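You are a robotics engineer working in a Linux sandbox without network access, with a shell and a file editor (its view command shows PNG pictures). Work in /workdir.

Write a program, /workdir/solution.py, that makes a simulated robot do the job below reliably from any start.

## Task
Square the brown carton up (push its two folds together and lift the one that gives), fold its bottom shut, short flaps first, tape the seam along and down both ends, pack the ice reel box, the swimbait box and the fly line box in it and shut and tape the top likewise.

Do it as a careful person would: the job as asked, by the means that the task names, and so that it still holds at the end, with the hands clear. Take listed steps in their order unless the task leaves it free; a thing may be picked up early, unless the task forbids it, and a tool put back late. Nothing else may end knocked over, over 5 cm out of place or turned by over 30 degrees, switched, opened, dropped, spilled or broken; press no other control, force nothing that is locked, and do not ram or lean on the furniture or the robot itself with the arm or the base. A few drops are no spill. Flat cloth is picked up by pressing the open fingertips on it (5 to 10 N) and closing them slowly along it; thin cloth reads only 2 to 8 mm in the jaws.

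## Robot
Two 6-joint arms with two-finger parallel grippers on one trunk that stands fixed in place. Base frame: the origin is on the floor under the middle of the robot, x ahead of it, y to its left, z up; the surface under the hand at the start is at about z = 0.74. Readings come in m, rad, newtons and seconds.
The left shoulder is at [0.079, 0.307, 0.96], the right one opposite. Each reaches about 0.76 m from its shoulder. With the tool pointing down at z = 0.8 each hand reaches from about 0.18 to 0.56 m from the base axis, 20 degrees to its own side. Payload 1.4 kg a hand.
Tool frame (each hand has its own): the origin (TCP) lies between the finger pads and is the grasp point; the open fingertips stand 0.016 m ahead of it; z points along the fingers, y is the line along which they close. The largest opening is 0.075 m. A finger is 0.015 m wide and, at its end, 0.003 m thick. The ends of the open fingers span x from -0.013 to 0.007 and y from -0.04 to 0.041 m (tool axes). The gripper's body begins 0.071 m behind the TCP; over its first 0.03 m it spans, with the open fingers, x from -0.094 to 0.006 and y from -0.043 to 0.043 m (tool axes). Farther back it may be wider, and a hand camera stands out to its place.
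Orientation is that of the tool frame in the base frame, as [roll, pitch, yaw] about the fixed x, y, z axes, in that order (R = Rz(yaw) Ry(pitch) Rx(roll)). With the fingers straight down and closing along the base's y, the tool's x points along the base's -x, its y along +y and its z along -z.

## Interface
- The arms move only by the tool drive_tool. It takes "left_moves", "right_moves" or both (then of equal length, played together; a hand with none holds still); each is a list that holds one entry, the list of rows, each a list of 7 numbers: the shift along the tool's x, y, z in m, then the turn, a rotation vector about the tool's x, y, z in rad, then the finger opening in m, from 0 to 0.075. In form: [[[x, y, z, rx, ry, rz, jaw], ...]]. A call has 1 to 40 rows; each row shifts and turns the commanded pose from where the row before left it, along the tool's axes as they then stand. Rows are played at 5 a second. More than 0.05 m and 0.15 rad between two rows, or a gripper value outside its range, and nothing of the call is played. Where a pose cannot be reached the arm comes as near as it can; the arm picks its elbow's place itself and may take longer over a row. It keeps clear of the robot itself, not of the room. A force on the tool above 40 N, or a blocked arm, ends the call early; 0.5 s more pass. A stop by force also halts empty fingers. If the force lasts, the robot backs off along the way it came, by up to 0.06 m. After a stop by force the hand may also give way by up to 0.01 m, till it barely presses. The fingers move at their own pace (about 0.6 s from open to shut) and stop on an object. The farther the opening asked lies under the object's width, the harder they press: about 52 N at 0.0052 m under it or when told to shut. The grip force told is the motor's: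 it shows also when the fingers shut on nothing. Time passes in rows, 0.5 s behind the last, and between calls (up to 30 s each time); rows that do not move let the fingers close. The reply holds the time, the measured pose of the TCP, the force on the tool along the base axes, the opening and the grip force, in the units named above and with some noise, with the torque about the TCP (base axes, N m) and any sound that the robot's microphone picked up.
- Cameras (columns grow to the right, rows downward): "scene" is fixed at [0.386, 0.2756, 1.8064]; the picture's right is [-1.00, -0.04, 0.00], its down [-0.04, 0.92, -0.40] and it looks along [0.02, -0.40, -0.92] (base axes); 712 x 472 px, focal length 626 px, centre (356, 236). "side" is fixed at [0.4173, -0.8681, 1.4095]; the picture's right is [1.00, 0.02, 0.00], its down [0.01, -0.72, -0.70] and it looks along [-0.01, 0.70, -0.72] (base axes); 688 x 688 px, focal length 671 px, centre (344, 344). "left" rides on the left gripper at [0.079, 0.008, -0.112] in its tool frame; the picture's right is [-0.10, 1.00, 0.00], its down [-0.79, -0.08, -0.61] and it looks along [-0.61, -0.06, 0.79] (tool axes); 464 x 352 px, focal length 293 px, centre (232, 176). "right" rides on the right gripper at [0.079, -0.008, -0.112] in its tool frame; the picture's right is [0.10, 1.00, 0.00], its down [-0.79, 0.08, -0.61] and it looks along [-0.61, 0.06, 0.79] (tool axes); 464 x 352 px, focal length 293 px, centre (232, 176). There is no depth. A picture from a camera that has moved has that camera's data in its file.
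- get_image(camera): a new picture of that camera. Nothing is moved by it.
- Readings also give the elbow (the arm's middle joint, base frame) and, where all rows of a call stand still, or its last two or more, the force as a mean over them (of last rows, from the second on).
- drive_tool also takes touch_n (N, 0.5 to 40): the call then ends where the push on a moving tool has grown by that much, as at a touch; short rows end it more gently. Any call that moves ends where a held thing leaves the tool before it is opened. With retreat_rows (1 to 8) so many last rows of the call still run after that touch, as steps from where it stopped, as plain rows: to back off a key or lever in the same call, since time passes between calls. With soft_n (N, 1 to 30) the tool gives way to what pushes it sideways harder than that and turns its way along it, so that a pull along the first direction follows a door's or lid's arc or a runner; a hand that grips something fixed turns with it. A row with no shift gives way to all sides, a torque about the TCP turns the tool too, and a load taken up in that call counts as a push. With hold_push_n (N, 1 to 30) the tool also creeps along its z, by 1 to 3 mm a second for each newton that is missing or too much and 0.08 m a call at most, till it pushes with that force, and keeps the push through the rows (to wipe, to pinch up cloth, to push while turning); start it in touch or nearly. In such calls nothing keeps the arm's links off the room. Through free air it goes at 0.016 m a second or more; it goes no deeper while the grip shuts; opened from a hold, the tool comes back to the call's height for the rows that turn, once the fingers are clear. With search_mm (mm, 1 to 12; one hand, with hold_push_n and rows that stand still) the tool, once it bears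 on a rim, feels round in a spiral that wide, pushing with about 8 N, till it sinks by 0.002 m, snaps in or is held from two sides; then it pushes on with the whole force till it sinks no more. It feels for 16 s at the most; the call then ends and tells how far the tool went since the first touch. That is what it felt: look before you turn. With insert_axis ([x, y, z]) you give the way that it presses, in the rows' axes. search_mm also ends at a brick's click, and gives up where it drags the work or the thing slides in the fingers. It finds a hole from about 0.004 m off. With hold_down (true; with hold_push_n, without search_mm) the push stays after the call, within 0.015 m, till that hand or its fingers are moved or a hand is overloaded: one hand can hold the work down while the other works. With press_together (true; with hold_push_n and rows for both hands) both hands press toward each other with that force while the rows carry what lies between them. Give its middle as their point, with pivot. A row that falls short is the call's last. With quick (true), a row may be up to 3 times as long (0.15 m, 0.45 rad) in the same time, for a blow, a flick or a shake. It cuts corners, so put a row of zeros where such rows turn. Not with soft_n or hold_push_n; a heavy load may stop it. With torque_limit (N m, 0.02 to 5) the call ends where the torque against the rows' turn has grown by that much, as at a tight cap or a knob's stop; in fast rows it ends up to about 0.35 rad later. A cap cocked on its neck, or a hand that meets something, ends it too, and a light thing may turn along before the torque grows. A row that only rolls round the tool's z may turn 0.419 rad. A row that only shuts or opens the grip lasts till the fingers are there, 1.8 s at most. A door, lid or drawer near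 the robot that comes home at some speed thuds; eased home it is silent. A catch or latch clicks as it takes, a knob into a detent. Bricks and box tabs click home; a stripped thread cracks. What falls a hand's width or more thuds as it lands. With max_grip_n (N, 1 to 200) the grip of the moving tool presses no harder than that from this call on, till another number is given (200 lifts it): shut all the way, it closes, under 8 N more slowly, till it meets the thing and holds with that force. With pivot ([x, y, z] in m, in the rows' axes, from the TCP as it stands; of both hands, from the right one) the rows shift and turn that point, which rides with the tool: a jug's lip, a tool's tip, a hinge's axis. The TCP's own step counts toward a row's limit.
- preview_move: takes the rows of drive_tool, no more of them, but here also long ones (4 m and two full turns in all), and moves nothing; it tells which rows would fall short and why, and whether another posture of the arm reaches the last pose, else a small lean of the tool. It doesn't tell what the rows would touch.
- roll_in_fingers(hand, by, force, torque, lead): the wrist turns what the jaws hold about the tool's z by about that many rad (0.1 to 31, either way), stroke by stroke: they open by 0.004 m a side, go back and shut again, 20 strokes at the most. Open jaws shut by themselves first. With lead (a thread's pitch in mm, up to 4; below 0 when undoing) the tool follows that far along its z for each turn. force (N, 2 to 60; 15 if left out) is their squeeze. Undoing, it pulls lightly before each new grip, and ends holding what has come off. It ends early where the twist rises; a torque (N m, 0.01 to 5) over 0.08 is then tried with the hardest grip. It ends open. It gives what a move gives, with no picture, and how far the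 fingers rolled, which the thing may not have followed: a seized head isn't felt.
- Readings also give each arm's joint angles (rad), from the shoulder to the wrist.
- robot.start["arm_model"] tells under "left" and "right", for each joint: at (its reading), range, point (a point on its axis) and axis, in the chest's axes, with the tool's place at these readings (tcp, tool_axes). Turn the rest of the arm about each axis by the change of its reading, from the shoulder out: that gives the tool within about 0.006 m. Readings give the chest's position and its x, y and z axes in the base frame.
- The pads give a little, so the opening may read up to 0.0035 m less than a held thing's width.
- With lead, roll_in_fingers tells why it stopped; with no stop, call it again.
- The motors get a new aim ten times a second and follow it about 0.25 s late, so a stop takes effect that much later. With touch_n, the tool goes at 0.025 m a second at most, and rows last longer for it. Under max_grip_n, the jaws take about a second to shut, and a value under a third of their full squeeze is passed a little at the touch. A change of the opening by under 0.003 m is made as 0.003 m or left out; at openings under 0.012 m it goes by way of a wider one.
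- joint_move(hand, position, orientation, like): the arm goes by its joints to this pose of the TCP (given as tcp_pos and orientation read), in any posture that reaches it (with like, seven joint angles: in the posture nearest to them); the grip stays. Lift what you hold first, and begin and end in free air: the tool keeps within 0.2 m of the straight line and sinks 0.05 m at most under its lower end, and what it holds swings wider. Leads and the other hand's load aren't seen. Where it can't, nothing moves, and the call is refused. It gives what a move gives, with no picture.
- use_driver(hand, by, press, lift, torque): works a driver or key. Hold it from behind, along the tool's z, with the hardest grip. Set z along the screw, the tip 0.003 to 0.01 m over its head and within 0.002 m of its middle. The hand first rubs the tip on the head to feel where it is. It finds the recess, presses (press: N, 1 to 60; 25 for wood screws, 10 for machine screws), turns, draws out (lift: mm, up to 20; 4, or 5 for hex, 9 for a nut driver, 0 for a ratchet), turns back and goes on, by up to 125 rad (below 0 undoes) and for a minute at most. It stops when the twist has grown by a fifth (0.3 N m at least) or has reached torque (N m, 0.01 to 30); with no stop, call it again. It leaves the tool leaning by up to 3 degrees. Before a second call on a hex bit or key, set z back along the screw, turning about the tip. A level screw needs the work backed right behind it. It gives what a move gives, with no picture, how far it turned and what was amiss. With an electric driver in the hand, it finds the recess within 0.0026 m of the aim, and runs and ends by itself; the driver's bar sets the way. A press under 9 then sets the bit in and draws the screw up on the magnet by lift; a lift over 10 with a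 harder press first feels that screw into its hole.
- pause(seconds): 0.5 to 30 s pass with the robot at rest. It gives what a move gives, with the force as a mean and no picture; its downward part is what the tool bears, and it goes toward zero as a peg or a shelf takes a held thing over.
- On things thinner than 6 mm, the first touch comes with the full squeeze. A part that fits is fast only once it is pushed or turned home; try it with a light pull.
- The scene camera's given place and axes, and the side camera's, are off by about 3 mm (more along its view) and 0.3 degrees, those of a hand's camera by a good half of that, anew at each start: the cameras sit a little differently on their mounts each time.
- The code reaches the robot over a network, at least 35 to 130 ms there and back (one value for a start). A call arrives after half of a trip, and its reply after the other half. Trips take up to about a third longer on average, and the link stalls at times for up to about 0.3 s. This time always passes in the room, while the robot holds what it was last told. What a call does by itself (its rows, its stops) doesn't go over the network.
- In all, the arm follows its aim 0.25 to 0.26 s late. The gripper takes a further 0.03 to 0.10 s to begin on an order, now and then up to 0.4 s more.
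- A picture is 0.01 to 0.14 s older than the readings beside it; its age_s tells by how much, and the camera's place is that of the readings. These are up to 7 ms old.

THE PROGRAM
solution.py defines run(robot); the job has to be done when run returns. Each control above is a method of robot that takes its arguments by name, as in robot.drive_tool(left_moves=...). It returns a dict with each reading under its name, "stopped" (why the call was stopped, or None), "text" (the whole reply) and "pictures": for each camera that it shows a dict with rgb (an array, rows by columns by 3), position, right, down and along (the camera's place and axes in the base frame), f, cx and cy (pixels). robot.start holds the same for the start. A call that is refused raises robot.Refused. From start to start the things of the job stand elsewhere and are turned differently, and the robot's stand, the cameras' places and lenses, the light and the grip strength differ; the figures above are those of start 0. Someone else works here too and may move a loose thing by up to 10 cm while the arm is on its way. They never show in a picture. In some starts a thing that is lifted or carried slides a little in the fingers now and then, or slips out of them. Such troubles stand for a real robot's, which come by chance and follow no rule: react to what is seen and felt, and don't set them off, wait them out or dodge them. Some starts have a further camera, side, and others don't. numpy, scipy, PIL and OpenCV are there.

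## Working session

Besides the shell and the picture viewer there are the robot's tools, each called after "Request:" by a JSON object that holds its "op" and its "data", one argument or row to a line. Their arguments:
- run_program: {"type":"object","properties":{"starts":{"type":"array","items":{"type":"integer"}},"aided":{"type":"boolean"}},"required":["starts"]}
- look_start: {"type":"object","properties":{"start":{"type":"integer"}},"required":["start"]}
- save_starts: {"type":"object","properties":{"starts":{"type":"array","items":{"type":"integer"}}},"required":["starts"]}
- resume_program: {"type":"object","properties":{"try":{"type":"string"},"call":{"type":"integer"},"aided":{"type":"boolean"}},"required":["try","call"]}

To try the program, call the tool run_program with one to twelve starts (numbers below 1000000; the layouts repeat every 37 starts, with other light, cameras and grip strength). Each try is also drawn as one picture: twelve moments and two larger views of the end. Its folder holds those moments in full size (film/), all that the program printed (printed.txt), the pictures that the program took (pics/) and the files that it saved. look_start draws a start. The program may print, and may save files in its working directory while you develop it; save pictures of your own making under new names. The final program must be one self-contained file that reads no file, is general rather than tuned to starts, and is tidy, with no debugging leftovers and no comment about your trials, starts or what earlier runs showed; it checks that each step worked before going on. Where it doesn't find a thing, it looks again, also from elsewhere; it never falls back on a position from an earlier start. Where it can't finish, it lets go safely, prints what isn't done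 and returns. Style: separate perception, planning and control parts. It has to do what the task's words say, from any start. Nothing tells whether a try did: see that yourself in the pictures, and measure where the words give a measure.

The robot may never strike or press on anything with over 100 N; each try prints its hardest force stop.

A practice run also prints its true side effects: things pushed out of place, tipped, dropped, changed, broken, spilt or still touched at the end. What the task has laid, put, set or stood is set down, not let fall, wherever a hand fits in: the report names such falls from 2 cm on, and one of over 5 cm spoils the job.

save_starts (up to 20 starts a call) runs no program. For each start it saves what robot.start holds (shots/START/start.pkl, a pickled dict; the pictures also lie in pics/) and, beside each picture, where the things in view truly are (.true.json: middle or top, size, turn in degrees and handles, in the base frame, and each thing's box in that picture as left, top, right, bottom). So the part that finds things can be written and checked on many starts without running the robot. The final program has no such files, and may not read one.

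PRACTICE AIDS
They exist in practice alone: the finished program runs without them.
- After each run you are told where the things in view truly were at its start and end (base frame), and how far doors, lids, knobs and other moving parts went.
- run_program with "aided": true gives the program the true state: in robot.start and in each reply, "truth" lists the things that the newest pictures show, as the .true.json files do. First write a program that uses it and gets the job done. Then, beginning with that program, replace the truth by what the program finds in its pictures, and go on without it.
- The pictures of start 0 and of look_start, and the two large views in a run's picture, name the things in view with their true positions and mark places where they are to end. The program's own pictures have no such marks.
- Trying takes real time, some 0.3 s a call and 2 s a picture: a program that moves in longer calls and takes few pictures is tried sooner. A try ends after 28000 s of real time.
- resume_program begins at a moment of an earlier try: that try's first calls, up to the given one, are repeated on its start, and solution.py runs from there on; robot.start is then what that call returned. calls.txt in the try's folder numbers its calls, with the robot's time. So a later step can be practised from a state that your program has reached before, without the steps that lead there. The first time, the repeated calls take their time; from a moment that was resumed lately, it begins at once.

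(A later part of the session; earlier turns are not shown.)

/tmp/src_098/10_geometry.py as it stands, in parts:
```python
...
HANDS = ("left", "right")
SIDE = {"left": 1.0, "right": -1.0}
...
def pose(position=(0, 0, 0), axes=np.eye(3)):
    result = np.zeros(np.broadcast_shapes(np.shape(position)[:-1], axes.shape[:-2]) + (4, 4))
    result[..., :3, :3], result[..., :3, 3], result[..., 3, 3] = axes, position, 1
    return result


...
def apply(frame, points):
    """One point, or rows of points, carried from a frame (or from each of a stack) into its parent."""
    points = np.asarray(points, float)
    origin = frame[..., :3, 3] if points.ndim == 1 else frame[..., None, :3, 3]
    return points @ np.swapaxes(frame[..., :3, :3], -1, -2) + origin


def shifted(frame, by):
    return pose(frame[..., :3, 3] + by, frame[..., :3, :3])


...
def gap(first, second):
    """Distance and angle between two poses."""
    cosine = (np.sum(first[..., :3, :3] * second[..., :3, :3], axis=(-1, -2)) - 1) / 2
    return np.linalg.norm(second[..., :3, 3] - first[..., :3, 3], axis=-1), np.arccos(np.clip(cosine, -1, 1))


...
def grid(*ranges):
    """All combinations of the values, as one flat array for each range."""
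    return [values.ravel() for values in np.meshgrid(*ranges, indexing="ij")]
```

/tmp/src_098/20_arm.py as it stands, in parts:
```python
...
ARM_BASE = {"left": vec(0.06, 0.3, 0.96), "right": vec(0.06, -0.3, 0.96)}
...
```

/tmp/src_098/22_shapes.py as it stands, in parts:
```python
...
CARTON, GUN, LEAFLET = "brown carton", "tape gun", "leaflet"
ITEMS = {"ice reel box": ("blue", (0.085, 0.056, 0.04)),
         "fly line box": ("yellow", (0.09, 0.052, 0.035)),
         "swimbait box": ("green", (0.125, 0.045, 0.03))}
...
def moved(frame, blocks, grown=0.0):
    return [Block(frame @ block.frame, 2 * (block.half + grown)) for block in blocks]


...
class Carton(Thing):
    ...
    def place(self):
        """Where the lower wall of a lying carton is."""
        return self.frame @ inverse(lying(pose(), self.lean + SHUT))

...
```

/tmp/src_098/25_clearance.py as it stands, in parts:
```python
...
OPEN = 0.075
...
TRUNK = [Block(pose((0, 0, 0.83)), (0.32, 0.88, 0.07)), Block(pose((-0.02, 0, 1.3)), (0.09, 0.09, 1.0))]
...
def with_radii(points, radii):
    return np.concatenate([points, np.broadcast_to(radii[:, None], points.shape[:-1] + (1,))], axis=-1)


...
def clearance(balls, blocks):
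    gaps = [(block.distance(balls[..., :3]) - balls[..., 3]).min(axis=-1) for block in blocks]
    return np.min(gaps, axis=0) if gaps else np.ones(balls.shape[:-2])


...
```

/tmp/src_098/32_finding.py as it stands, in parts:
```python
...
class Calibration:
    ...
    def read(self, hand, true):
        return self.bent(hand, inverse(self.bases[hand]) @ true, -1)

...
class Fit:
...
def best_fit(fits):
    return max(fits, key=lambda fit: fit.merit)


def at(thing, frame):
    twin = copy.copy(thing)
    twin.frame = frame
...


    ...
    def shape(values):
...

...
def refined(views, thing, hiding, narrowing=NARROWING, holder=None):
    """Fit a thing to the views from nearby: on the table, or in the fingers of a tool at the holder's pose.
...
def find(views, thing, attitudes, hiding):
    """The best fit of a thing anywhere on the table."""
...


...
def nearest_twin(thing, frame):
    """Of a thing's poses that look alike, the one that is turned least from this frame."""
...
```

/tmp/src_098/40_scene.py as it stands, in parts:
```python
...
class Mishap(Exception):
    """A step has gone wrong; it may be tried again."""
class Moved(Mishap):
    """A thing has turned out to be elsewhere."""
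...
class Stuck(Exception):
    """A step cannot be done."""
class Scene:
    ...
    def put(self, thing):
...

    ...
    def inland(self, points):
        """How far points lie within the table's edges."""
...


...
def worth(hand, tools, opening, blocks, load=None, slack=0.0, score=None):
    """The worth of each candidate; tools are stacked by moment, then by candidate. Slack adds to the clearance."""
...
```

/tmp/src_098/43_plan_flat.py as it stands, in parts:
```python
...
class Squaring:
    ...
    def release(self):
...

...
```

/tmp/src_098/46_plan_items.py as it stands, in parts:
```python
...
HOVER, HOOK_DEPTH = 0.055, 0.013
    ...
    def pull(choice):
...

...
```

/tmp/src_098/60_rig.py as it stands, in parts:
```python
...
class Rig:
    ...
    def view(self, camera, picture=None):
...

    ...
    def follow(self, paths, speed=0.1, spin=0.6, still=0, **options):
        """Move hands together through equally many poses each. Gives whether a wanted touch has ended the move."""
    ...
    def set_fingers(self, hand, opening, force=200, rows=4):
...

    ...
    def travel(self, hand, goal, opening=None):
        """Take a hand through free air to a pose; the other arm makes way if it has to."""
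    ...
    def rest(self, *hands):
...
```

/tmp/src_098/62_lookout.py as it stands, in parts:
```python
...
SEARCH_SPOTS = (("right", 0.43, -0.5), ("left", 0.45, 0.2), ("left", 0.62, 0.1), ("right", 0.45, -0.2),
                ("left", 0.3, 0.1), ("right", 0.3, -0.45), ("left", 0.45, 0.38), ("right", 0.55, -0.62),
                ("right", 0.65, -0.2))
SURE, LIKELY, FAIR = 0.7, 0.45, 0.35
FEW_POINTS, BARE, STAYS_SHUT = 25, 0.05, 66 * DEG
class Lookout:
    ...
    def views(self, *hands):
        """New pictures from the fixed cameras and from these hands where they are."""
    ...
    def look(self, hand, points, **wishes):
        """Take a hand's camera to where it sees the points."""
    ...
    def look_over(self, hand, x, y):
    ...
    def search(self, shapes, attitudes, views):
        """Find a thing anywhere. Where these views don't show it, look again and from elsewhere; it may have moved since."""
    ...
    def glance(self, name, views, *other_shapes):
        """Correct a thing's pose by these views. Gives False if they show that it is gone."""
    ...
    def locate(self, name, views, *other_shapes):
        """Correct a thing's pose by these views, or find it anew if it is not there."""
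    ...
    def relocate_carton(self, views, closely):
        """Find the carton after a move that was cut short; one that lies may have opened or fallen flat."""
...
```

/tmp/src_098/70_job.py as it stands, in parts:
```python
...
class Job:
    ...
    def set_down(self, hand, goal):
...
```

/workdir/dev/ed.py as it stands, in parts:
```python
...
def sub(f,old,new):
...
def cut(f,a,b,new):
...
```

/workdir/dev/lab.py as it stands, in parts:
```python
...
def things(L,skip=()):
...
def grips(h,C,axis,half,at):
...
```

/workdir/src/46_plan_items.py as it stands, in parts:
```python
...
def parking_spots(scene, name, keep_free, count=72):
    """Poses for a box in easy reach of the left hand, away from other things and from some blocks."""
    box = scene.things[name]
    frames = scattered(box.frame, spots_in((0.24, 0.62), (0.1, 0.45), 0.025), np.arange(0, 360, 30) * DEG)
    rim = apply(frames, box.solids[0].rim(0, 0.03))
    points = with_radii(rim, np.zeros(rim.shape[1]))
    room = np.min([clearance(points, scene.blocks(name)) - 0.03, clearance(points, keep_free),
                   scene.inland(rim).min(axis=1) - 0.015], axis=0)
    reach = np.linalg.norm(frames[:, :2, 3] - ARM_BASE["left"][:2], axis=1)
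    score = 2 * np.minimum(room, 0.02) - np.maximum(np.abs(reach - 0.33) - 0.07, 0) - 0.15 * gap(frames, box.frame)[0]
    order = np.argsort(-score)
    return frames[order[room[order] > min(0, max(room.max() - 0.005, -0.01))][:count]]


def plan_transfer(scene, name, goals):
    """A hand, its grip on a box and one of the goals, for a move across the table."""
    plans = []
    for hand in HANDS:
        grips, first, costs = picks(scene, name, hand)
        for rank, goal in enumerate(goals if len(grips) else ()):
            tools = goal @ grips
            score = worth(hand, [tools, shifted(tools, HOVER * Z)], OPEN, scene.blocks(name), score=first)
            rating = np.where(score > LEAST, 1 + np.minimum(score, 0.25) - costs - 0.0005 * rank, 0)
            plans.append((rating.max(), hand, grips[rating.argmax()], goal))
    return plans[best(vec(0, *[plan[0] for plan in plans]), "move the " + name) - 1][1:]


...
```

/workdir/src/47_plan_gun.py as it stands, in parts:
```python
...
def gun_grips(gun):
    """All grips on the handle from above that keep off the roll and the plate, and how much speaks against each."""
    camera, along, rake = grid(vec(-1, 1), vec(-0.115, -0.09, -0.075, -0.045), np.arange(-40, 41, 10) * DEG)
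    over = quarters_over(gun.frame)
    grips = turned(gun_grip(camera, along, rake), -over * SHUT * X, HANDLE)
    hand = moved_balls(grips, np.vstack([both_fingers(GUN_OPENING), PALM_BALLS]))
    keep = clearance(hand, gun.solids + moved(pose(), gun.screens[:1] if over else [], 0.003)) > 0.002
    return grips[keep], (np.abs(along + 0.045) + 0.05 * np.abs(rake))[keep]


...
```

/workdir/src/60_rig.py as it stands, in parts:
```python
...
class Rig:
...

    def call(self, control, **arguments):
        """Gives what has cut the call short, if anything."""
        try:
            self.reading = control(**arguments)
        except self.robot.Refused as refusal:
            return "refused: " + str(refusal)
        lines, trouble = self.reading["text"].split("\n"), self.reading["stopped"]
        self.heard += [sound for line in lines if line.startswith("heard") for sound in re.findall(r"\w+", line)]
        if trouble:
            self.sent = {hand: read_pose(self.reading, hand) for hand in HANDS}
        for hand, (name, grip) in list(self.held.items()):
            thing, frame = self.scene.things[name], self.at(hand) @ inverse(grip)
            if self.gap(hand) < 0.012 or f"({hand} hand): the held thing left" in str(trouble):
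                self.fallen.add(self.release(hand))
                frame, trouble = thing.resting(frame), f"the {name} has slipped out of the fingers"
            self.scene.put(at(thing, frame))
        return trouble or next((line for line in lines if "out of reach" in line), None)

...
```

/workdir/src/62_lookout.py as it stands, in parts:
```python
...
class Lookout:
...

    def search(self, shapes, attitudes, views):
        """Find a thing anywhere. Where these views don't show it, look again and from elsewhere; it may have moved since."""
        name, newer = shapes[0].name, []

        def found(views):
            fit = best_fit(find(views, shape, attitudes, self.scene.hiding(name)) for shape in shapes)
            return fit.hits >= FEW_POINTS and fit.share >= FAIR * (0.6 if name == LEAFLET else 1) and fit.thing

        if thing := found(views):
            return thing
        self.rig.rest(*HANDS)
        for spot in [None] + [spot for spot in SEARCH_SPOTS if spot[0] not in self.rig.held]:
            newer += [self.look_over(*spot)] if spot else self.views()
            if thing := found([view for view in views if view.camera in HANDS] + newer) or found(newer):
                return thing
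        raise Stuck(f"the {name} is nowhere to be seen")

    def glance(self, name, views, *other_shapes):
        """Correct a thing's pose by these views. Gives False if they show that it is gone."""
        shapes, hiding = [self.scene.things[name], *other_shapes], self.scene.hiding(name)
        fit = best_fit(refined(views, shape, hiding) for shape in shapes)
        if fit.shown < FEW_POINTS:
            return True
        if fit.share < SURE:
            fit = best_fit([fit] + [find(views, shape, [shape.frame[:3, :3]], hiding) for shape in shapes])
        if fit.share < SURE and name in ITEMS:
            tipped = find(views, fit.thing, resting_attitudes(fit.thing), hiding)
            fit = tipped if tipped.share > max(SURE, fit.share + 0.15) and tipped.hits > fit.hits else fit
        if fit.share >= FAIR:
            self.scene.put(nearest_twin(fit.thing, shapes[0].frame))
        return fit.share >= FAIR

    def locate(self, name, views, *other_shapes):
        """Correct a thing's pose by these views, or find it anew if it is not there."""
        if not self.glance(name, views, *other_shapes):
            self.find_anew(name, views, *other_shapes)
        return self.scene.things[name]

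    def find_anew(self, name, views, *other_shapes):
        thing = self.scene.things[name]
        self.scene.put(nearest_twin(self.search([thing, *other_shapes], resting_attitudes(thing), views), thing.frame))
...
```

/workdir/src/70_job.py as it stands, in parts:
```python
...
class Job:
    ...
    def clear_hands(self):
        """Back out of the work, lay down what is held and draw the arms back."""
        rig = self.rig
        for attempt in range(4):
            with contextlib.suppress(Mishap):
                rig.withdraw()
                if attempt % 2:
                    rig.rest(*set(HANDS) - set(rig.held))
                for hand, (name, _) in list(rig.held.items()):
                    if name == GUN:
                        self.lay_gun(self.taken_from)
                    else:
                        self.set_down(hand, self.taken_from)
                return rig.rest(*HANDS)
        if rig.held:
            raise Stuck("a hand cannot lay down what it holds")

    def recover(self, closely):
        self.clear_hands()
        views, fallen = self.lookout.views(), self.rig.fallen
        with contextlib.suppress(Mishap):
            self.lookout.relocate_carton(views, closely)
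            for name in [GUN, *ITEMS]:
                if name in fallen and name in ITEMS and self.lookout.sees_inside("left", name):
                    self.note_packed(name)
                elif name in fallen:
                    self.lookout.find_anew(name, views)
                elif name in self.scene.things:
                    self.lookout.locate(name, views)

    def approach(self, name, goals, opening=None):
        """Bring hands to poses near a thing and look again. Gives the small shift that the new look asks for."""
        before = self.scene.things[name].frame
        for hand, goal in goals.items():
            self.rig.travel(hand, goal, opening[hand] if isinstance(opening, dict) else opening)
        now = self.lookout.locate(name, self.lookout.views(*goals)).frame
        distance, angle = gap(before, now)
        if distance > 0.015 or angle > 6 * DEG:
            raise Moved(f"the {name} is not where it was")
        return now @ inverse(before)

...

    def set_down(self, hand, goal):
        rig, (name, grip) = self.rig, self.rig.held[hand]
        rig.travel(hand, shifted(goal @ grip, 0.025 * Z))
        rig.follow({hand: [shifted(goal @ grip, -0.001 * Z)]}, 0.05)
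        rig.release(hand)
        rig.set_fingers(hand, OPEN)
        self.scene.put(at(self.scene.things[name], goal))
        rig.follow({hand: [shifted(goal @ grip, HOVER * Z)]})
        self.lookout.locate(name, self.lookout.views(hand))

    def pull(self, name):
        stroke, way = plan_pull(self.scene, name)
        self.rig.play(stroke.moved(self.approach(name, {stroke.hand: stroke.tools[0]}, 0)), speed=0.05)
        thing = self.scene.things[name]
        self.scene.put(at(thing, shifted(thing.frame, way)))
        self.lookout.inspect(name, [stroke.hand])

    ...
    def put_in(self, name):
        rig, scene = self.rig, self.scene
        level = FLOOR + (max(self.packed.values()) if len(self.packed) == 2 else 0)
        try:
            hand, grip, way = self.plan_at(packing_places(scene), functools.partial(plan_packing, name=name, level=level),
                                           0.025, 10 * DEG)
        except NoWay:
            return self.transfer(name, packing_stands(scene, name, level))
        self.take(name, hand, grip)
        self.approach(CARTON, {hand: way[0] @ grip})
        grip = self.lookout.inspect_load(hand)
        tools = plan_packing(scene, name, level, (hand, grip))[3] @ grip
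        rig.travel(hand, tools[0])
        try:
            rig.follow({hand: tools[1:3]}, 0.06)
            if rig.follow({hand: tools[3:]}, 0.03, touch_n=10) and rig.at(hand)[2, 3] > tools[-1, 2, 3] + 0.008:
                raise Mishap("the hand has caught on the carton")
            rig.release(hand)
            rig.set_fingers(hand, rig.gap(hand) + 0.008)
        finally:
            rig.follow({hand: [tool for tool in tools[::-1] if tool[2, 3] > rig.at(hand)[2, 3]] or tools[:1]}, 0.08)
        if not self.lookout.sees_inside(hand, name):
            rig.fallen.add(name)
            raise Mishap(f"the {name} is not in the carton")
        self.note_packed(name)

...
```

```bash
cd /workdir && cat > /tmp/e.py <<'EOF'
exec(open('/workdir/dev/ed.py').read())
# felt descent
sub('60', '''    def call(self, control, **arguments):''', '''    def lower(self, hand, tools, leeway=0.008):
        """Take a hand gently down through some poses; it may bear on something only at about the last one's height."""
        if self.follow({hand: tools}, 0.03, touch_n=10) and self.at(hand)[2, 3] > tools[-1][2, 3] + leeway:
            raise Mishap(f"the {hand} hand has met something on its way down")

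    def call(self, control, **arguments):''')
sub('70', '''            if rig.follow({hand: tools[3:]}, 0.03, touch_n=10) and rig.at(hand)[2, 3] > tools[-1, 2, 3] + 0.008:
                raise Mishap("the hand has caught on the carton")
''', '''            rig.lower(hand, tools[3:])
''')
sub('70', '''                        self.set_down(hand, self.taken_from)
''', '''                        self.set_down(hand, self.taken_from, leeway=0.01 + 0.01 * attempt)
''')
cut('70', '''    def set_down(self, hand, goal):''', '''    def pull(self, name):''', '''    def set_down(self, hand, goal, leeway=0.008):
        rig, (name, grip) = self.rig, self.rig.held[hand]
        goal = free_spot(self.scene, name, hand, grip, goal)
        rig.travel(hand, shifted(goal @ grip, HOVER * Z))
        self.lookout.check_boxes(self.lookout.views(hand), but=name)
        rig.lower(hand, [shifted(goal @ grip, -0.001 * Z)], leeway)
        rig.release(hand)
        rig.set_fingers(hand, OPEN)
        self.scene.put(at(self.scene.things[name], goal))
        rig.follow({hand: [shifted(goal @ grip, HOVER * Z)]})
        self.lookout.locate(name, self.lookout.views(hand))

''')
sub('70', '''        now = self.lookout.locate(name, self.lookout.views(*goals)).frame
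        distance, angle = gap(before, now)
''', '''        views = self.lookout.views(*goals)
        now = self.lookout.locate(name, views).frame
        if name in ITEMS:
            self.lookout.check_boxes(views, but=name)
        distance, angle = gap(before, now)
''')
sub('70', '''            self.lookout.relocate_carton(views, closely)
''', '''            self.lookout.relocate_carton(views, closely)
            views += self.lookout.look_over_boxes() if closely else []
''')
sub('46', '''def plan_transfer(scene, name, goals):''', '''def free_spot(scene, name, hand, grip, goal):
    """The goal for a held box, or the nearest free pose if something else has come to lie there."""
    box, blocks = scene.things[name], scene.blocks(name) + TRUNK
    frames = shifted(goal, np.column_stack(grid(*[np.arange(-8, 9) * 0.02] * 2, [0])))
    rim, tools = apply(frames, box.solids[0].rim(0, 0.02)), frames @ grip
    room = np.minimum(clearance(with_radii(rim, np.zeros(rim.shape[1])), blocks), scene.inland(rim).min(axis=1) + 0.015)
    distance = gap(frames, goal)[0]
    free = (worth(hand, [tools, shifted(tools, HOVER * Z)], OPEN, blocks, slack=0.006) > 0) & (room > 0.015 * (distance > 0.01))
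    return frames[np.argmin(distance + ~free)]


def plan_transfer(scene, name, goals):''')
sub('46', '''    room = np.min([clearance(points, scene.blocks(name)) - 0.03, clearance(points, keep_free),
                   scene.inland(rim).min(axis=1) - 0.015], axis=0)
    reach = np.linalg.norm(frames[:, :2, 3] - ARM_BASE["left"][:2], axis=1)
    score = 2 * np.minimum(room, 0.02) - np.maximum(np.abs(reach - 0.33) - 0.07, 0) - 0.15 * gap(frames, box.frame)[0]
    order = np.argsort(-score)
''', '''    inland = scene.inland(rim).min(axis=1)
    room = np.min([clearance(points, scene.blocks(name)) - 0.03, clearance(points, keep_free), inland - 0.015], axis=0)
    reach = np.linalg.norm(frames[:, :2, 3] - ARM_BASE["left"][:2], axis=1)
    score = 2 * np.minimum(room, 0.02) + 0.3 * np.minimum(inland, 0.07) - np.maximum(np.abs(reach - 0.33) - 0.07, 0)
    order = np.argsort(0.15 * gap(frames, box.frame)[0] - score)
''')
sub('47', '''    keep = clearance(hand, gun.solids + moved(pose(), gun.screens[:1] if over else [], 0.003)) > 0.002
    return grips[keep], (np.abs(along + 0.045) + 0.05 * np.abs(rake))[keep]
''', '''    room = clearance(hand, gun.solids + moved(pose(), gun.screens[:1] if over else [], 0.003))
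    costs = np.abs(along + 0.045) + 0.05 * np.abs(rake) + 10 * np.maximum(0.008 - room, 0)
    return grips[room > 0.002], costs[room > 0.002]
''')
cut('62', '''    def search(self, shapes, attitudes, views):''', '''    def glance(self, name, views, *other_shapes):''', '''    def search(self, shapes, attitudes, views):
        """Find a thing anywhere. Where these views don't show it, look again and from elsewhere; it may have moved since.

        A spot at which a little of it seems to show is looked at next.
        """
        name, hands = shapes[0].name, [hand for hand in HANDS if hand not in self.rig.held]
        spots, hints, newer = [None] + [spot for spot in SEARCH_SPOTS if spot[0] in hands], [], []
        choices = [views]
        while True:
            for choice in choices:
                fit = best_fit(find(choice, shape, attitudes, self.scene.hiding(name)) for shape in shapes)
                if fit.hits >= FEW_POINTS and fit.share >= FAIR * (0.6 if name == LEAFLET else 1):
                    return fit.thing
            if not newer:
                self.rig.rest(*HANDS)
            elif fit.hits > FEW_POINTS / 3 and len(hints) < 3 and all(gap(hint, fit.thing.frame)[0] > 0.1 for hint in hints):
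                hints.append(fit.thing.frame)
                spots.insert(0, (max(hands, key=lambda hand: SIDE[hand] * hints[-1][1, 3]), *hints[-1][:2, 3]))
            if not spots:
                raise Stuck(f"the {name} is nowhere to be seen")
            spot = spots.pop(0)
            newer += [self.look_over(*spot)] if spot else self.views()
            choices = [view for view in views if view.camera in HANDS] + newer, newer

    def look_over_boxes(self):
        """A view from above of the boxes on the table, which the carton may hide from the fixed cameras."""
        middles = [self.scene.things[name].frame[:3, 3] for name in ITEMS if name in self.scene.things]
        return [self.look("left", np.array(middles), facing=Z, distance=0.38)] if middles else []

    def check_boxes(self, views, but):
        """Someone may move a box to where a hand is about to go; these views must not show any at a new place."""
        for name in [name for name in ITEMS if name in self.scene.things and name != but]:
            box, hiding = self.scene.things[name], self.scene.hiding(name)
            fit = refined(views, box, hiding)
            if fit.share < SURE or fit.hits < FEW_POINTS:
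                fit = best_fit([fit, find(views, box, [box.frame[:3, :3]], hiding)])
            if fit.hits >= FEW_POINTS and fit.share > 0.6 and gap(fit.thing.frame, box.frame)[0] > 0.02:
                self.scene.put(nearest_twin(fit.thing, box.frame))
                raise Moved(f"the {name} is not where it was")

''')
EOF
python3 /tmp/e.py && bash dev/mk.sh NO_SIDE=1 && grep -n "def clearance" -A14 src/25_clearance.py
```

```text
44:def clearance(balls, blocks):
45-    gaps = [(block.distance(balls[..., :3]) - balls[..., 3]).min(axis=-1) for block in blocks]
46-    return np.min(gaps, axis=0) if gaps else np.ones(balls.shape[:-2])
47-
48-
49-def spacing(first, second):
50-    """Smallest gap between two sets of balls."""
51-    a, b = first[..., :3], second[..., :3]
52-    squares = dot(a, a)[..., None] + dot(b, b)[..., None, :] - 2 * a @ np.swapaxes(b, -1, -2)
53-    return (np.sqrt(np.abs(squares)) - first[..., 3, None] - second[..., None, :, 3]).min(axis=(-1, -2))
54-
55-
56-def own_room(balls):
57-    """How far an arm and its load stay from the robot's body and from the arm's own upper part."""
58-    outer = np.delete(balls, np.arange(LINKS.start, LINKS.stop), axis=-2)
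```

Request:
{"op": "run_program", "data": {
  "starts": [90,57,58,59,60,61,62,63,64,65,67,70],
  "aided": true
}}

```text
start 90: the program ran to its end; ended at 919 s after 490 calls; force stops 0; side effects: none; picture: runs/099_start90/film.png
truly, at the start (base frame, m): ice reel box middle [0.498, 0.075, 0.76], turned -73.0 degrees; brown carton inside top [0.455, -0.135, 0.818], turned -78.0 degrees; swimbait box middle [0.624, 0.073, 0.755], turned -47.0 degrees; fly line box middle [0.571, 0.24, 0.757], turned -104.0 degrees; brown carton front bottom flap middle [0.412, -0.145, 0.742], turned to 0.0 degrees (shut 90.0, open 0.0); brown carton left bottom flap middle [0.408, -0.11, 0.748], turned to 0.0 degrees (shut 90.0, open 0.0); brown carton back bottom flap middle [0.444, -0.291, 0.751], turned to 0.0 degrees (shut 90.0, open 0.0); brown carton left wall middle [0.491, -0.092, 0.748], turned to 2.0 degrees (shut 90.0, open 0.0); brown carton right bottom flap middle [0.455, -0.325, 0.744], turned to -0.0 degrees (shut 90.0, open 0.0); brown carton back wall middle [0.531, -0.272, 0.751], turned to 178.0 degrees (shut 90.0, open 0.0); brown carton right wall middle [0.538, -0.307, 0.744], turned to 2.0 degrees (shut 90.0, open 0.0); brown carton left top flap middle [0.574, -0.074, 0.748], turned to 0.0 degrees (shut 90.0, open 0.0); brown carton front top flap middle [0.586, -0.107, 0.742], turned to 0.0 degrees (shut 90.0, open 0.0); brown carton back top flap middle [0.618, -0.253, 0.751], turned to 0.0 degrees (shut 90.0, open 0.0); brown carton right top flap middle [0.621, -0.289, 0.744], turned to -0.0 degrees (shut 90.0, open 0.0)
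truly, at the end (base frame, m): brown carton middle [0.434, 0.108, 0.792], turned -41.0 degrees; ice reel box middle [0.403, 0.067, 0.767], turned -41.0 degrees; swimbait box middle [0.46, 0.351, 0.755], turned -16.0 degrees; fly line box middle [0.416, 0.267, 0.757], turned 67.0 degrees; brown carton left top flap middle [0.301, 0.12, 0.877], turned to 0.0 degrees (shut 90.0, open 0.0); brown carton front top flap middle [0.434, 0.108, 0.881], turned to -0.1 degrees (shut 90.0, open 0.0); brown carton left wall middle [0.301, 0.12, 0.792], turned to 87.4 degrees (shut 90.0, open 0.0); brown carton left bottom flap middle [0.331, 0.096, 0.746], turned to 89.9 degrees (shut 90.0, open 0.0); brown carton front bottom flap middle [0.409, 0.079, 0.742], turned to 90.2 degrees (shut 90.0, open 0.0); brown carton back top flap middle [0.338, -0.014, 0.881], turned to -1.0 degrees (shut 90.0, open 0.0); brown carton back wall middle [0.339, -0.013, 0.792], turned to 92.6 degrees (shut 90.0, open 0.0); brown carton back bottom flap middle [0.364, 0.016, 0.742], turned to 90.2 degrees (shut 90.0, open 0.0); brown carton right top flap middle [0.471, -0.025, 0.877], turned to 0.4 degrees (shut 90.0, open 0.0); brown carton right bottom flap middle [0.441, -0.002, 0.746], turned to 89.9 degrees (shut 90.0, open 0.0); brown carton right wall middle [0.471, -0.026, 0.792], turned to 87.4 degrees (shut 90.0, open 0.0); red tape gun middle [0.542, -0.55, 0.769], turned 34.0 degrees
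truly, parts that move: brown carton front bottom flap turns from 90 (shut) to 0 (open) degrees: 0 at the start, -1.5 to 90.3 on the way, 90.2 at the end; brown carton left bottom flap turns from 90 (shut) to 0 (open) degrees: 0 at the start, -5.2 to 148.9 on the way, 89.9 at the end; brown carton back bottom flap turns from 90 (shut) to 0 (open) degrees: 0 at the start, 0 to 90.3 on the way, 90.2 at the end; brown carton left wall turns from 90 (shut) to 0 (open) degrees: 2 at the start, 2 to 135 on the way, 87.4 at the end; brown carton right bottom flap turns from 90 (shut) to 0 (open) degrees: -0 at the start, -0.9 to 148.4 on the way, 89.9 at the end; brown carton back wall turns from 90 (shut) to 0 (open) degrees: 178 at the start, 45 to 178 on the way, 92.6 at the end; brown carton right wall turns from 90 (shut) to 0 (open) degrees: 2 at the start, 2 to 135 on the way, 87.4 at the end; brown carton left top flap turns from 90 (shut) to 0 (open) degrees: 0 at the start, 0 to 0 on the way, 0 at the end
trying again: the fly line box is not where it was
trying again: the ice reel box is not where it was
FAILED 10 packing the fly line box Stuck('too many attempts have failed') achieve:2728<pack:3145<run:3352

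start 57: the program ran to its end; ended at 1279 s after 639 calls; force stops 0; side effects: none; picture: runs/099_start57/film.png
truly, at the start (base frame, m): brown carton middle [0.45, -0.042, 0.742], turned -69.0 degrees; ice reel box middle [0.36, 0.321, 0.76], turned 58.0 degrees; brown carton inside top [0.409, -0.058, 0.818], turned -69.0 degrees; swimbait box middle [0.4, 0.188, 0.755], turned 105.0 degrees; fly line box middle [0.543, 0.208, 0.757], turned 125.0 degrees; brown carton left bottom flap middle [0.358, -0.04, 0.748], turned to 0.0 degrees (shut 90.0, open 0.0); brown carton front bottom flap middle [0.367, -0.074, 0.742], turned to 0.0 degrees (shut 90.0, open 0.0); brown carton back bottom flap middle [0.421, -0.214, 0.751], turned to 0.0 degrees (shut 90.0, open 0.0); brown carton left wall middle [0.438, -0.009, 0.748], turned to 2.0 degrees (shut 90.0, open 0.0); brown carton right bottom flap middle [0.438, -0.245, 0.744], turned to -0.0 degrees (shut 90.0, open 0.0); brown carton back wall middle [0.504, -0.182, 0.751], turned to 178.0 degrees (shut 90.0, open 0.0); brown carton left top flap middle [0.517, 0.021, 0.748], turned to 0.0 degrees (shut 90.0, open 0.0); brown carton front top flap middle [0.533, -0.01, 0.742], turned to 0.0 degrees (shut 90.0, open 0.0); brown carton back top flap middle [0.587, -0.15, 0.751], turned to 0.0 degrees (shut 90.0, open 0.0); red tape gun middle [0.414, -0.396, 0.769], turned 10.0 degrees
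truly, at the end (base frame, m): brown carton middle [0.476, -0.135, 0.792], turned -40.0 degrees; ice reel box middle [0.455, -0.173, 0.766], turned -39.0 degrees; brown carton inside top [0.427, -0.194, 0.748], turned -40.0 degrees; swimbait box middle [0.429, -0.194, 0.8], turned 50.0 degrees; fly line box middle [0.408, -0.224, 0.765], turned 139.0 degrees; brown carton back top flap middle [0.407, -0.228, 0.843], turned to 90.3 degrees (shut 90.0, open 0.0); red tape gun middle [0.413, -0.396, 0.769], turned 11.0 degrees; brown carton back wall middle [0.383, -0.257, 0.792], turned to 92.6 degrees (shut 90.0, open 0.0); brown carton right top flap middle [0.485, -0.245, 0.839], turned to 90.2 degrees (shut 90.0, open 0.0); brown carton left top flap middle [0.374, -0.147, 0.839], turned to 90.7 degrees (shut 90.0, open 0.0); brown carton front top flap middle [0.452, -0.164, 0.843], turned to 90.3 degrees (shut 90.0, open 0.0); brown carton right wall middle [0.515, -0.268, 0.792], turned to 87.4 degrees (shut 90.0, open 0.0); brown carton back bottom flap middle [0.407, -0.228, 0.742], turned to 90.0 degrees (shut 90.0, open 0.0); brown carton left wall middle [0.344, -0.124, 0.792], turned to 87.4 degrees (shut 90.0, open 0.0); brown carton left bottom flap middle [0.374, -0.147, 0.745], turned to 89.7 degrees (shut 90.0, open 0.0); brown carton front bottom flap middle [0.452, -0.164, 0.742], turned to 90.0 degrees (shut 90.0, open 0.0)
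truly, parts that move: brown carton left bottom flap turns from 90 (shut) to 0 (open) degrees: 0 at the start, -5.3 to 146.5 on the way, 89.7 at the end; brown carton front bottom flap turns from 90 (shut) to 0 (open) degrees: 0 at the start, -0.3 to 90.3 on the way, 90 at the end; brown carton back bottom flap turns from 90 (shut) to 0 (open) degrees: 0 at the start, -0.1 to 90.3 on the way, 90 at the end; brown carton left wall turns from 90 (shut) to 0 (open) degrees: 2 at the start, 2 to 135 on the way, 87.4 at the end; brown carton right bottom flap turns from 90 (shut) to 0 (open) degrees: -0 at the start, -1.1 to 146.3 on the way, 89.7 at the end; brown carton back wall turns from 90 (shut) to 0 (open) degrees: 178 at the start, 45 to 178 on the way, 92.6 at the end; brown carton left top flap turns from 90 (shut) to 0 (open) degrees: 0 at the start, 0 to 149.4 on the way, 90.7 at the end; brown carton front top flap turns from 90 (shut) to 0 (open) degrees: 0 at the start, 0 to 90.3 on the way, 90.3 at the end
end call 639 t=1279 real=1757 w87? b 90 90? 90 90 t 91 90? 90 90 @0.476,-0.135,0.792 y-40 t90

start 58: the program ran to its end; ended at 1180 s after 625 calls; force stops 0; side effects: none; picture: runs/099_start58/film.png
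truly, at the start (base frame, m): brown carton middle [0.374, -0.189, 0.742], turned -78.0 degrees; ice reel box middle [0.36, 0.138, 0.76], turned -50.0 degrees; brown carton inside top [0.33, -0.198, 0.818], turned -78.0 degrees; swimbait box middle [0.523, 0.118, 0.755], turned -87.0 degrees; fly line box middle [0.596, -0.004, 0.757], turned 175.0 degrees; brown carton front bottom flap middle [0.287, -0.207, 0.742], turned to 0.0 degrees (shut 90.0, open 0.0); brown carton left bottom flap middle [0.283, -0.172, 0.748], turned to 0.0 degrees (shut 90.0, open 0.0); brown carton back bottom flap middle [0.318, -0.354, 0.751], turned to 0.0 degrees (shut 90.0, open 0.0); brown carton left wall middle [0.366, -0.154, 0.748], turned to 2.0 degrees (shut 90.0, open 0.0); brown carton back wall middle [0.405, -0.335, 0.751], turned to 178.0 degrees (shut 90.0, open 0.0); brown carton right bottom flap middle [0.329, -0.387, 0.744], turned to -0.0 degrees (shut 90.0, open 0.0); brown carton right wall middle [0.412, -0.37, 0.744], turned to 2.0 degrees (shut 90.0, open 0.0); brown carton front top flap middle [0.461, -0.17, 0.742], turned to 0.0 degrees (shut 90.0, open 0.0); brown carton left top flap middle [0.45, -0.137, 0.748], turned to 0.0 degrees (shut 90.0, open 0.0); brown carton back top flap middle [0.492, -0.317, 0.751], turned to 0.0 degrees (shut 90.0, open 0.0); brown carton right top flap middle [0.495, -0.352, 0.744], turned to -0.0 degrees (shut 90.0, open 0.0)
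truly, at the end (base frame, m): brown carton middle [0.471, -0.13, 0.792], turned -38.0 degrees; ice reel box middle [0.448, -0.163, 0.767], turned -36.0 degrees; brown carton inside top [0.424, -0.19, 0.748], turned -38.0 degrees; swimbait box middle [0.424, -0.189, 0.802], turned -127.0 degrees; fly line box middle [0.411, -0.22, 0.765], turned 142.0 degrees; brown carton back top flap middle [0.406, -0.225, 0.843], turned to 90.3 degrees (shut 90.0, open 0.0); brown carton back wall middle [0.382, -0.255, 0.792], turned to 92.6 degrees (shut 90.0, open 0.0); brown carton right top flap middle [0.484, -0.239, 0.839], turned to 90.1 degrees (shut 90.0, open 0.0); red tape gun middle [0.464, -0.548, 0.769], turned 10.0 degrees; brown carton left top flap middle [0.37, -0.146, 0.839], turned to 90.2 degrees (shut 90.0, open 0.0); brown carton front top flap middle [0.448, -0.16, 0.843], turned to 90.3 degrees (shut 90.0, open 0.0); brown carton right wall middle [0.515, -0.261, 0.792], turned to 87.4 degrees (shut 90.0, open 0.0); brown carton back bottom flap middle [0.406, -0.225, 0.742], turned to 90.0 degrees (shut 90.0, open 0.0); brown carton left wall middle [0.338, -0.124, 0.792], turned to 87.4 degrees (shut 90.0, open 0.0); brown carton left bottom flap middle [0.37, -0.146, 0.745], turned to 89.7 degrees (shut 90.0, open 0.0)
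truly, parts that move: brown carton front bottom flap turns from 90 (shut) to 0 (open) degrees: 0 at the start, -1.4 to 90.3 on the way, 90 at the end; brown carton left bottom flap turns from 90 (shut) to 0 (open) degrees: 0 at the start, -5.2 to 148.1 on the way, 89.7 at the end; brown carton back bottom flap turns from 90 (shut) to 0 (open) degrees: 0 at the start, 0 to 90.3 on the way, 90 at the end; brown carton left wall turns from 90 (shut) to 0 (open) degrees: 2 at the start, 2 to 135 on the way, 87.4 at the end; brown carton back wall turns from 90 (shut) to 0 (open) degrees: 178 at the start, 45 to 178 on the way, 92.6 at the end; brown carton right bottom flap turns from 90 (shut) to 0 (open) degrees: -0 at the start, -1.6 to 144.9 on the way, 89.7 at the end; brown carton right wall turns from 90 (shut) to 0 (open) degrees: 2 at the start, 2 to 135 on the way, 87.4 at the end; brown carton front top flap turns from 90 (shut) to 0 (open) degrees: 0 at the start, -0.7 to 90.3 on the way, 90.3 at the end
end call 625 t=1180 real=1650 w87 b 90 90? 90? 90 t 90 90 90 90 @0.471,-0.130,0.792 y-38 t90

start 59: the program ran to its end; ended at 1361 s after 696 calls; force stops 1, the hardest at 40 N; side effects: none; picture: runs/099_start59/film.png
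truly, at the start (base frame, m): brown carton middle [0.387, -0.055, 0.742], turned -68.0 degrees; ice reel box middle [0.411, 0.157, 0.76], turned -82.0 degrees; brown carton inside top [0.345, -0.072, 0.818], turned -68.0 degrees; swimbait box middle [0.596, 0.135, 0.755], turned -114.0 degrees; fly line box middle [0.534, 0.308, 0.757], turned -68.0 degrees; brown carton left bottom flap middle [0.295, -0.054, 0.748], turned to 0.0 degrees (shut 90.0, open 0.0); brown carton front bottom flap middle [0.304, -0.088, 0.742], turned to 0.0 degrees (shut 90.0, open 0.0); brown carton left wall middle [0.374, -0.023, 0.748], turned to 2.0 degrees (shut 90.0, open 0.0); brown carton left top flap middle [0.453, 0.009, 0.748], turned to 0.0 degrees (shut 90.0, open 0.0); brown carton back bottom flap middle [0.359, -0.227, 0.751], turned to 0.0 degrees (shut 90.0, open 0.0); brown carton front top flap middle [0.47, -0.023, 0.742], turned to 0.0 degrees (shut 90.0, open 0.0); brown carton back wall middle [0.442, -0.195, 0.751], turned to 178.0 degrees (shut 90.0, open 0.0); brown carton right bottom flap middle [0.376, -0.259, 0.744], turned to -0.0 degrees (shut 90.0, open 0.0); brown carton right wall middle [0.455, -0.228, 0.744], turned to 2.0 degrees (shut 90.0, open 0.0); brown carton back top flap middle [0.525, -0.162, 0.751], turned to 0.0 degrees (shut 90.0, open 0.0); brown carton right top flap middle [0.534, -0.196, 0.744], turned to -0.0 degrees (shut 90.0, open 0.0)
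truly, at the end (base frame, m): brown carton middle [0.473, -0.119, 0.792], turned -40.0 degrees; ice reel box middle [0.451, -0.159, 0.767], turned 140.0 degrees; brown carton inside top [0.424, -0.178, 0.748], turned -40.0 degrees; swimbait box middle [0.434, -0.176, 0.802], turned 51.0 degrees; fly line box middle [0.409, -0.218, 0.763], turned -39.0 degrees; red tape gun middle [0.415, -0.447, 0.769], turned 10.0 degrees; brown carton back top flap middle [0.404, -0.211, 0.843], turned to 90.3 degrees (shut 90.0, open 0.0); brown carton back wall middle [0.38, -0.241, 0.792], turned to 92.6 degrees (shut 90.0, open 0.0); brown carton right top flap middle [0.482, -0.228, 0.839], turned to 90.1 degrees (shut 90.0, open 0.0); brown carton left top flap middle [0.371, -0.131, 0.839], turned to 90.1 degrees (shut 90.0, open 0.0); brown carton right wall middle [0.513, -0.251, 0.792], turned to 87.4 degrees (shut 90.0, open 0.0); brown carton front top flap middle [0.449, -0.148, 0.843], turned to 90.3 degrees (shut 90.0, open 0.0); brown carton back bottom flap middle [0.404, -0.211, 0.742], turned to 90.0 degrees (shut 90.0, open 0.0); brown carton right bottom flap middle [0.482, -0.228, 0.745], turned to 89.7 degrees (shut 90.0, open 0.0); brown carton left wall middle [0.341, -0.108, 0.792], turned to 87.4 degrees (shut 90.0, open 0.0); brown carton left bottom flap middle [0.371, -0.131, 0.745], turned to 89.7 degrees (shut 90.0, open 0.0)
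truly, parts that move: brown carton left bottom flap turns from 90 (shut) to 0 (open) degrees: 0 at the start, -5.2 to 147.2 on the way, 89.7 at the end; brown carton front bottom flap turns from 90 (shut) to 0 (open) degrees: 0 at the start, 0 to 90.3 on the way, 90 at the end; brown carton left wall turns from 90 (shut) to 0 (open) degrees: 2 at the start, 2 to 135 on the way, 87.4 at the end; brown carton left top flap turns from 90 (shut) to 0 (open) degrees: 0 at the start, 0 to 147.9 on the way, 90.1 at the end; brown carton back bottom flap turns from 90 (shut) to 0 (open) degrees: 0 at the start, 0 to 90.3 on the way, 90 at the end; brown carton front top flap turns from 90 (shut) to 0 (open) degrees: 0 at the start, -0.4 to 90.3 on the way, 90.3 at the end; brown carton back wall turns from 90 (shut) to 0 (open) degrees: 178 at the start, 45 to 178 on the way, 92.6 at the end; brown carton right bottom flap turns from 90 (shut) to 0 (open) degrees: -0 at the start, -0.8 to 146.2 on the way, 89.7 at the end
trying again: stopped in row 15 (left hand): the force on the tool passed its limit at 40 N (the readings are from after the stop); the commanded pose is now the measured one
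end call 696 t=1361 real=1813 w87 b 90 90 90? 90 t 90 90 90 90 @0.473,-0.119,0.792 y-40 t90

start 60: the program ran to its end; ended at 1187 s after 611 calls; force stops 0; side effects: none; picture: runs/099_start60/film.png
truly, at the start (base frame, m): brown carton middle [0.44, -0.095, 0.742], turned -90.0 degrees; ice reel box middle [0.359, 0.189, 0.76], turned 97.0 degrees; brown carton inside top [0.395, -0.095, 0.818], turned -90.0 degrees; swimbait box middle [0.571, 0.227, 0.755], turned -9.0 degrees; fly line box middle [0.593, 0.119, 0.757], turned 122.0 degrees; brown carton left bottom flap middle [0.355, -0.06, 0.748], turned to 0.0 degrees (shut 90.0, open 0.0); brown carton front bottom flap middle [0.351, -0.095, 0.742], turned to 0.0 degrees (shut 90.0, open 0.0); brown carton left wall middle [0.44, -0.06, 0.748], turned to 2.0 degrees (shut 90.0, open 0.0); brown carton back bottom flap middle [0.351, -0.245, 0.751], turned to 0.0 degrees (shut 90.0, open 0.0); brown carton back wall middle [0.44, -0.245, 0.751], turned to 178.0 degrees (shut 90.0, open 0.0); brown carton right bottom flap middle [0.355, -0.28, 0.744], turned to -0.0 degrees (shut 90.0, open 0.0); brown carton left top flap middle [0.525, -0.06, 0.748], turned to 0.0 degrees (shut 90.0, open 0.0); brown carton front top flap middle [0.529, -0.095, 0.742], turned to 0.0 degrees (shut 90.0, open 0.0); brown carton right wall middle [0.44, -0.28, 0.744], turned to 2.0 degrees (shut 90.0, open 0.0); brown carton back top flap middle [0.529, -0.245, 0.751], turned to 0.0 degrees (shut 90.0, open 0.0); brown carton right top flap middle [0.525, -0.28, 0.744], turned to -0.0 degrees (shut 90.0, open 0.0)
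truly, at the end (base frame, m): brown carton middle [0.462, -0.118, 0.792], turned -37.0 degrees; ice reel box middle [0.441, -0.154, 0.767], turned -36.0 degrees; brown carton inside top [0.415, -0.179, 0.748], turned -37.0 degrees; swimbait box middle [0.413, -0.182, 0.801], turned 52.0 degrees; fly line box middle [0.397, -0.206, 0.765], turned 142.0 degrees; brown carton back wall middle [0.374, -0.244, 0.792], turned to 92.6 degrees (shut 90.0, open 0.0); brown carton back top flap middle [0.397, -0.213, 0.843], turned to 90.3 degrees (shut 90.0, open 0.0); red tape gun middle [0.467, -0.494, 0.769], turned 11.0 degrees; brown carton right top flap middle [0.475, -0.227, 0.839], turned to 90.0 degrees (shut 90.0, open 0.0); brown carton back bottom flap middle [0.397, -0.213, 0.742], turned to 90.0 degrees (shut 90.0, open 0.0); brown carton left top flap middle [0.36, -0.135, 0.839], turned to 90.1 degrees (shut 90.0, open 0.0); brown carton right wall middle [0.507, -0.248, 0.792], turned to 87.4 degrees (shut 90.0, open 0.0); brown carton front top flap middle [0.438, -0.148, 0.843], turned to 90.3 degrees (shut 90.0, open 0.0); brown carton right bottom flap middle [0.475, -0.227, 0.745], turned to 89.7 degrees (shut 90.0, open 0.0); brown carton left wall middle [0.329, -0.113, 0.792], turned to 87.4 degrees (shut 90.0, open 0.0); brown carton left bottom flap middle [0.36, -0.135, 0.745], turned to 89.7 degrees (shut 90.0, open 0.0)
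truly, parts that move: brown carton left bottom flap turns from 90 (shut) to 0 (open) degrees: 0 at the start, -5.3 to 149.9 on the way, 89.7 at the end; brown carton front bottom flap turns from 90 (shut) to 0 (open) degrees: 0 at the start, 0 to 90.3 on the way, 90 at the end; brown carton left wall turns from 90 (shut) to 0 (open) degrees: 2 at the start, 2 to 135 on the way, 87.4 at the end; brown carton back bottom flap turns from 90 (shut) to 0 (open) degrees: 0 at the start, 0 to 90.3 on the way, 90 at the end; brown carton back wall turns from 90 (shut) to 0 (open) degrees: 178 at the start, 45 to 178 on the way, 92.6 at the end; brown carton right bottom flap turns from 90 (shut) to 0 (open) degrees: -0 at the start, -0.2 to 146.5 on the way, 89.7 at the end; brown carton left top flap turns from 90 (shut) to 0 (open) degrees: 0 at the start, -0.3 to 148 on the way, 90.1 at the end; brown carton front top flap turns from 90 (shut) to 0 (open) degrees: 0 at the start, -0.1 to 90.3 on the way, 90.3 at the end
end call 611 t=1187 real=1640 w87 b 90 90 90? 90 t 90 90 90 90 @0.462,-0.118,0.792 y-37 t90

start 61: the program ran to its end; ended at 1348 s after 691 calls; force stops 0; side effects: none; picture: runs/099_start61/film.png
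truly, at the start (base frame, m): brown carton middle [0.405, -0.07, 0.742], turned -98.0 degrees; ice reel box middle [0.431, 0.128, 0.76], turned 173.0 degrees; brown carton inside top [0.361, -0.063, 0.818], turned -98.0 degrees; swimbait box middle [0.524, 0.296, 0.755], turned 167.0 degrees; fly line box middle [0.589, 0.112, 0.757], turned -52.0 degrees; brown carton front bottom flap middle [0.317, -0.057, 0.742], turned to 0.0 degrees (shut 90.0, open 0.0); brown carton left bottom flap middle [0.326, -0.023, 0.748], turned to 0.0 degrees (shut 90.0, open 0.0); brown carton back bottom flap middle [0.295, -0.205, 0.751], turned to 0.0 degrees (shut 90.0, open 0.0); brown carton right bottom flap middle [0.294, -0.24, 0.744], turned to -0.0 degrees (shut 90.0, open 0.0); brown carton left wall middle [0.41, -0.035, 0.748], turned to 2.0 degrees (shut 90.0, open 0.0); brown carton back wall middle [0.383, -0.218, 0.751], turned to 178.0 degrees (shut 90.0, open 0.0); brown carton right wall middle [0.378, -0.253, 0.744], turned to 2.0 degrees (shut 90.0, open 0.0); brown carton left top flap middle [0.494, -0.047, 0.748], turned to 0.0 degrees (shut 90.0, open 0.0); brown carton front top flap middle [0.493, -0.083, 0.742], turned to 0.0 degrees (shut 90.0, open 0.0); brown carton back top flap middle [0.471, -0.231, 0.751], turned to 0.0 degrees (shut 90.0, open 0.0); brown carton right top flap middle [0.462, -0.265, 0.744], turned to -0.0 degrees (shut 90.0, open 0.0)
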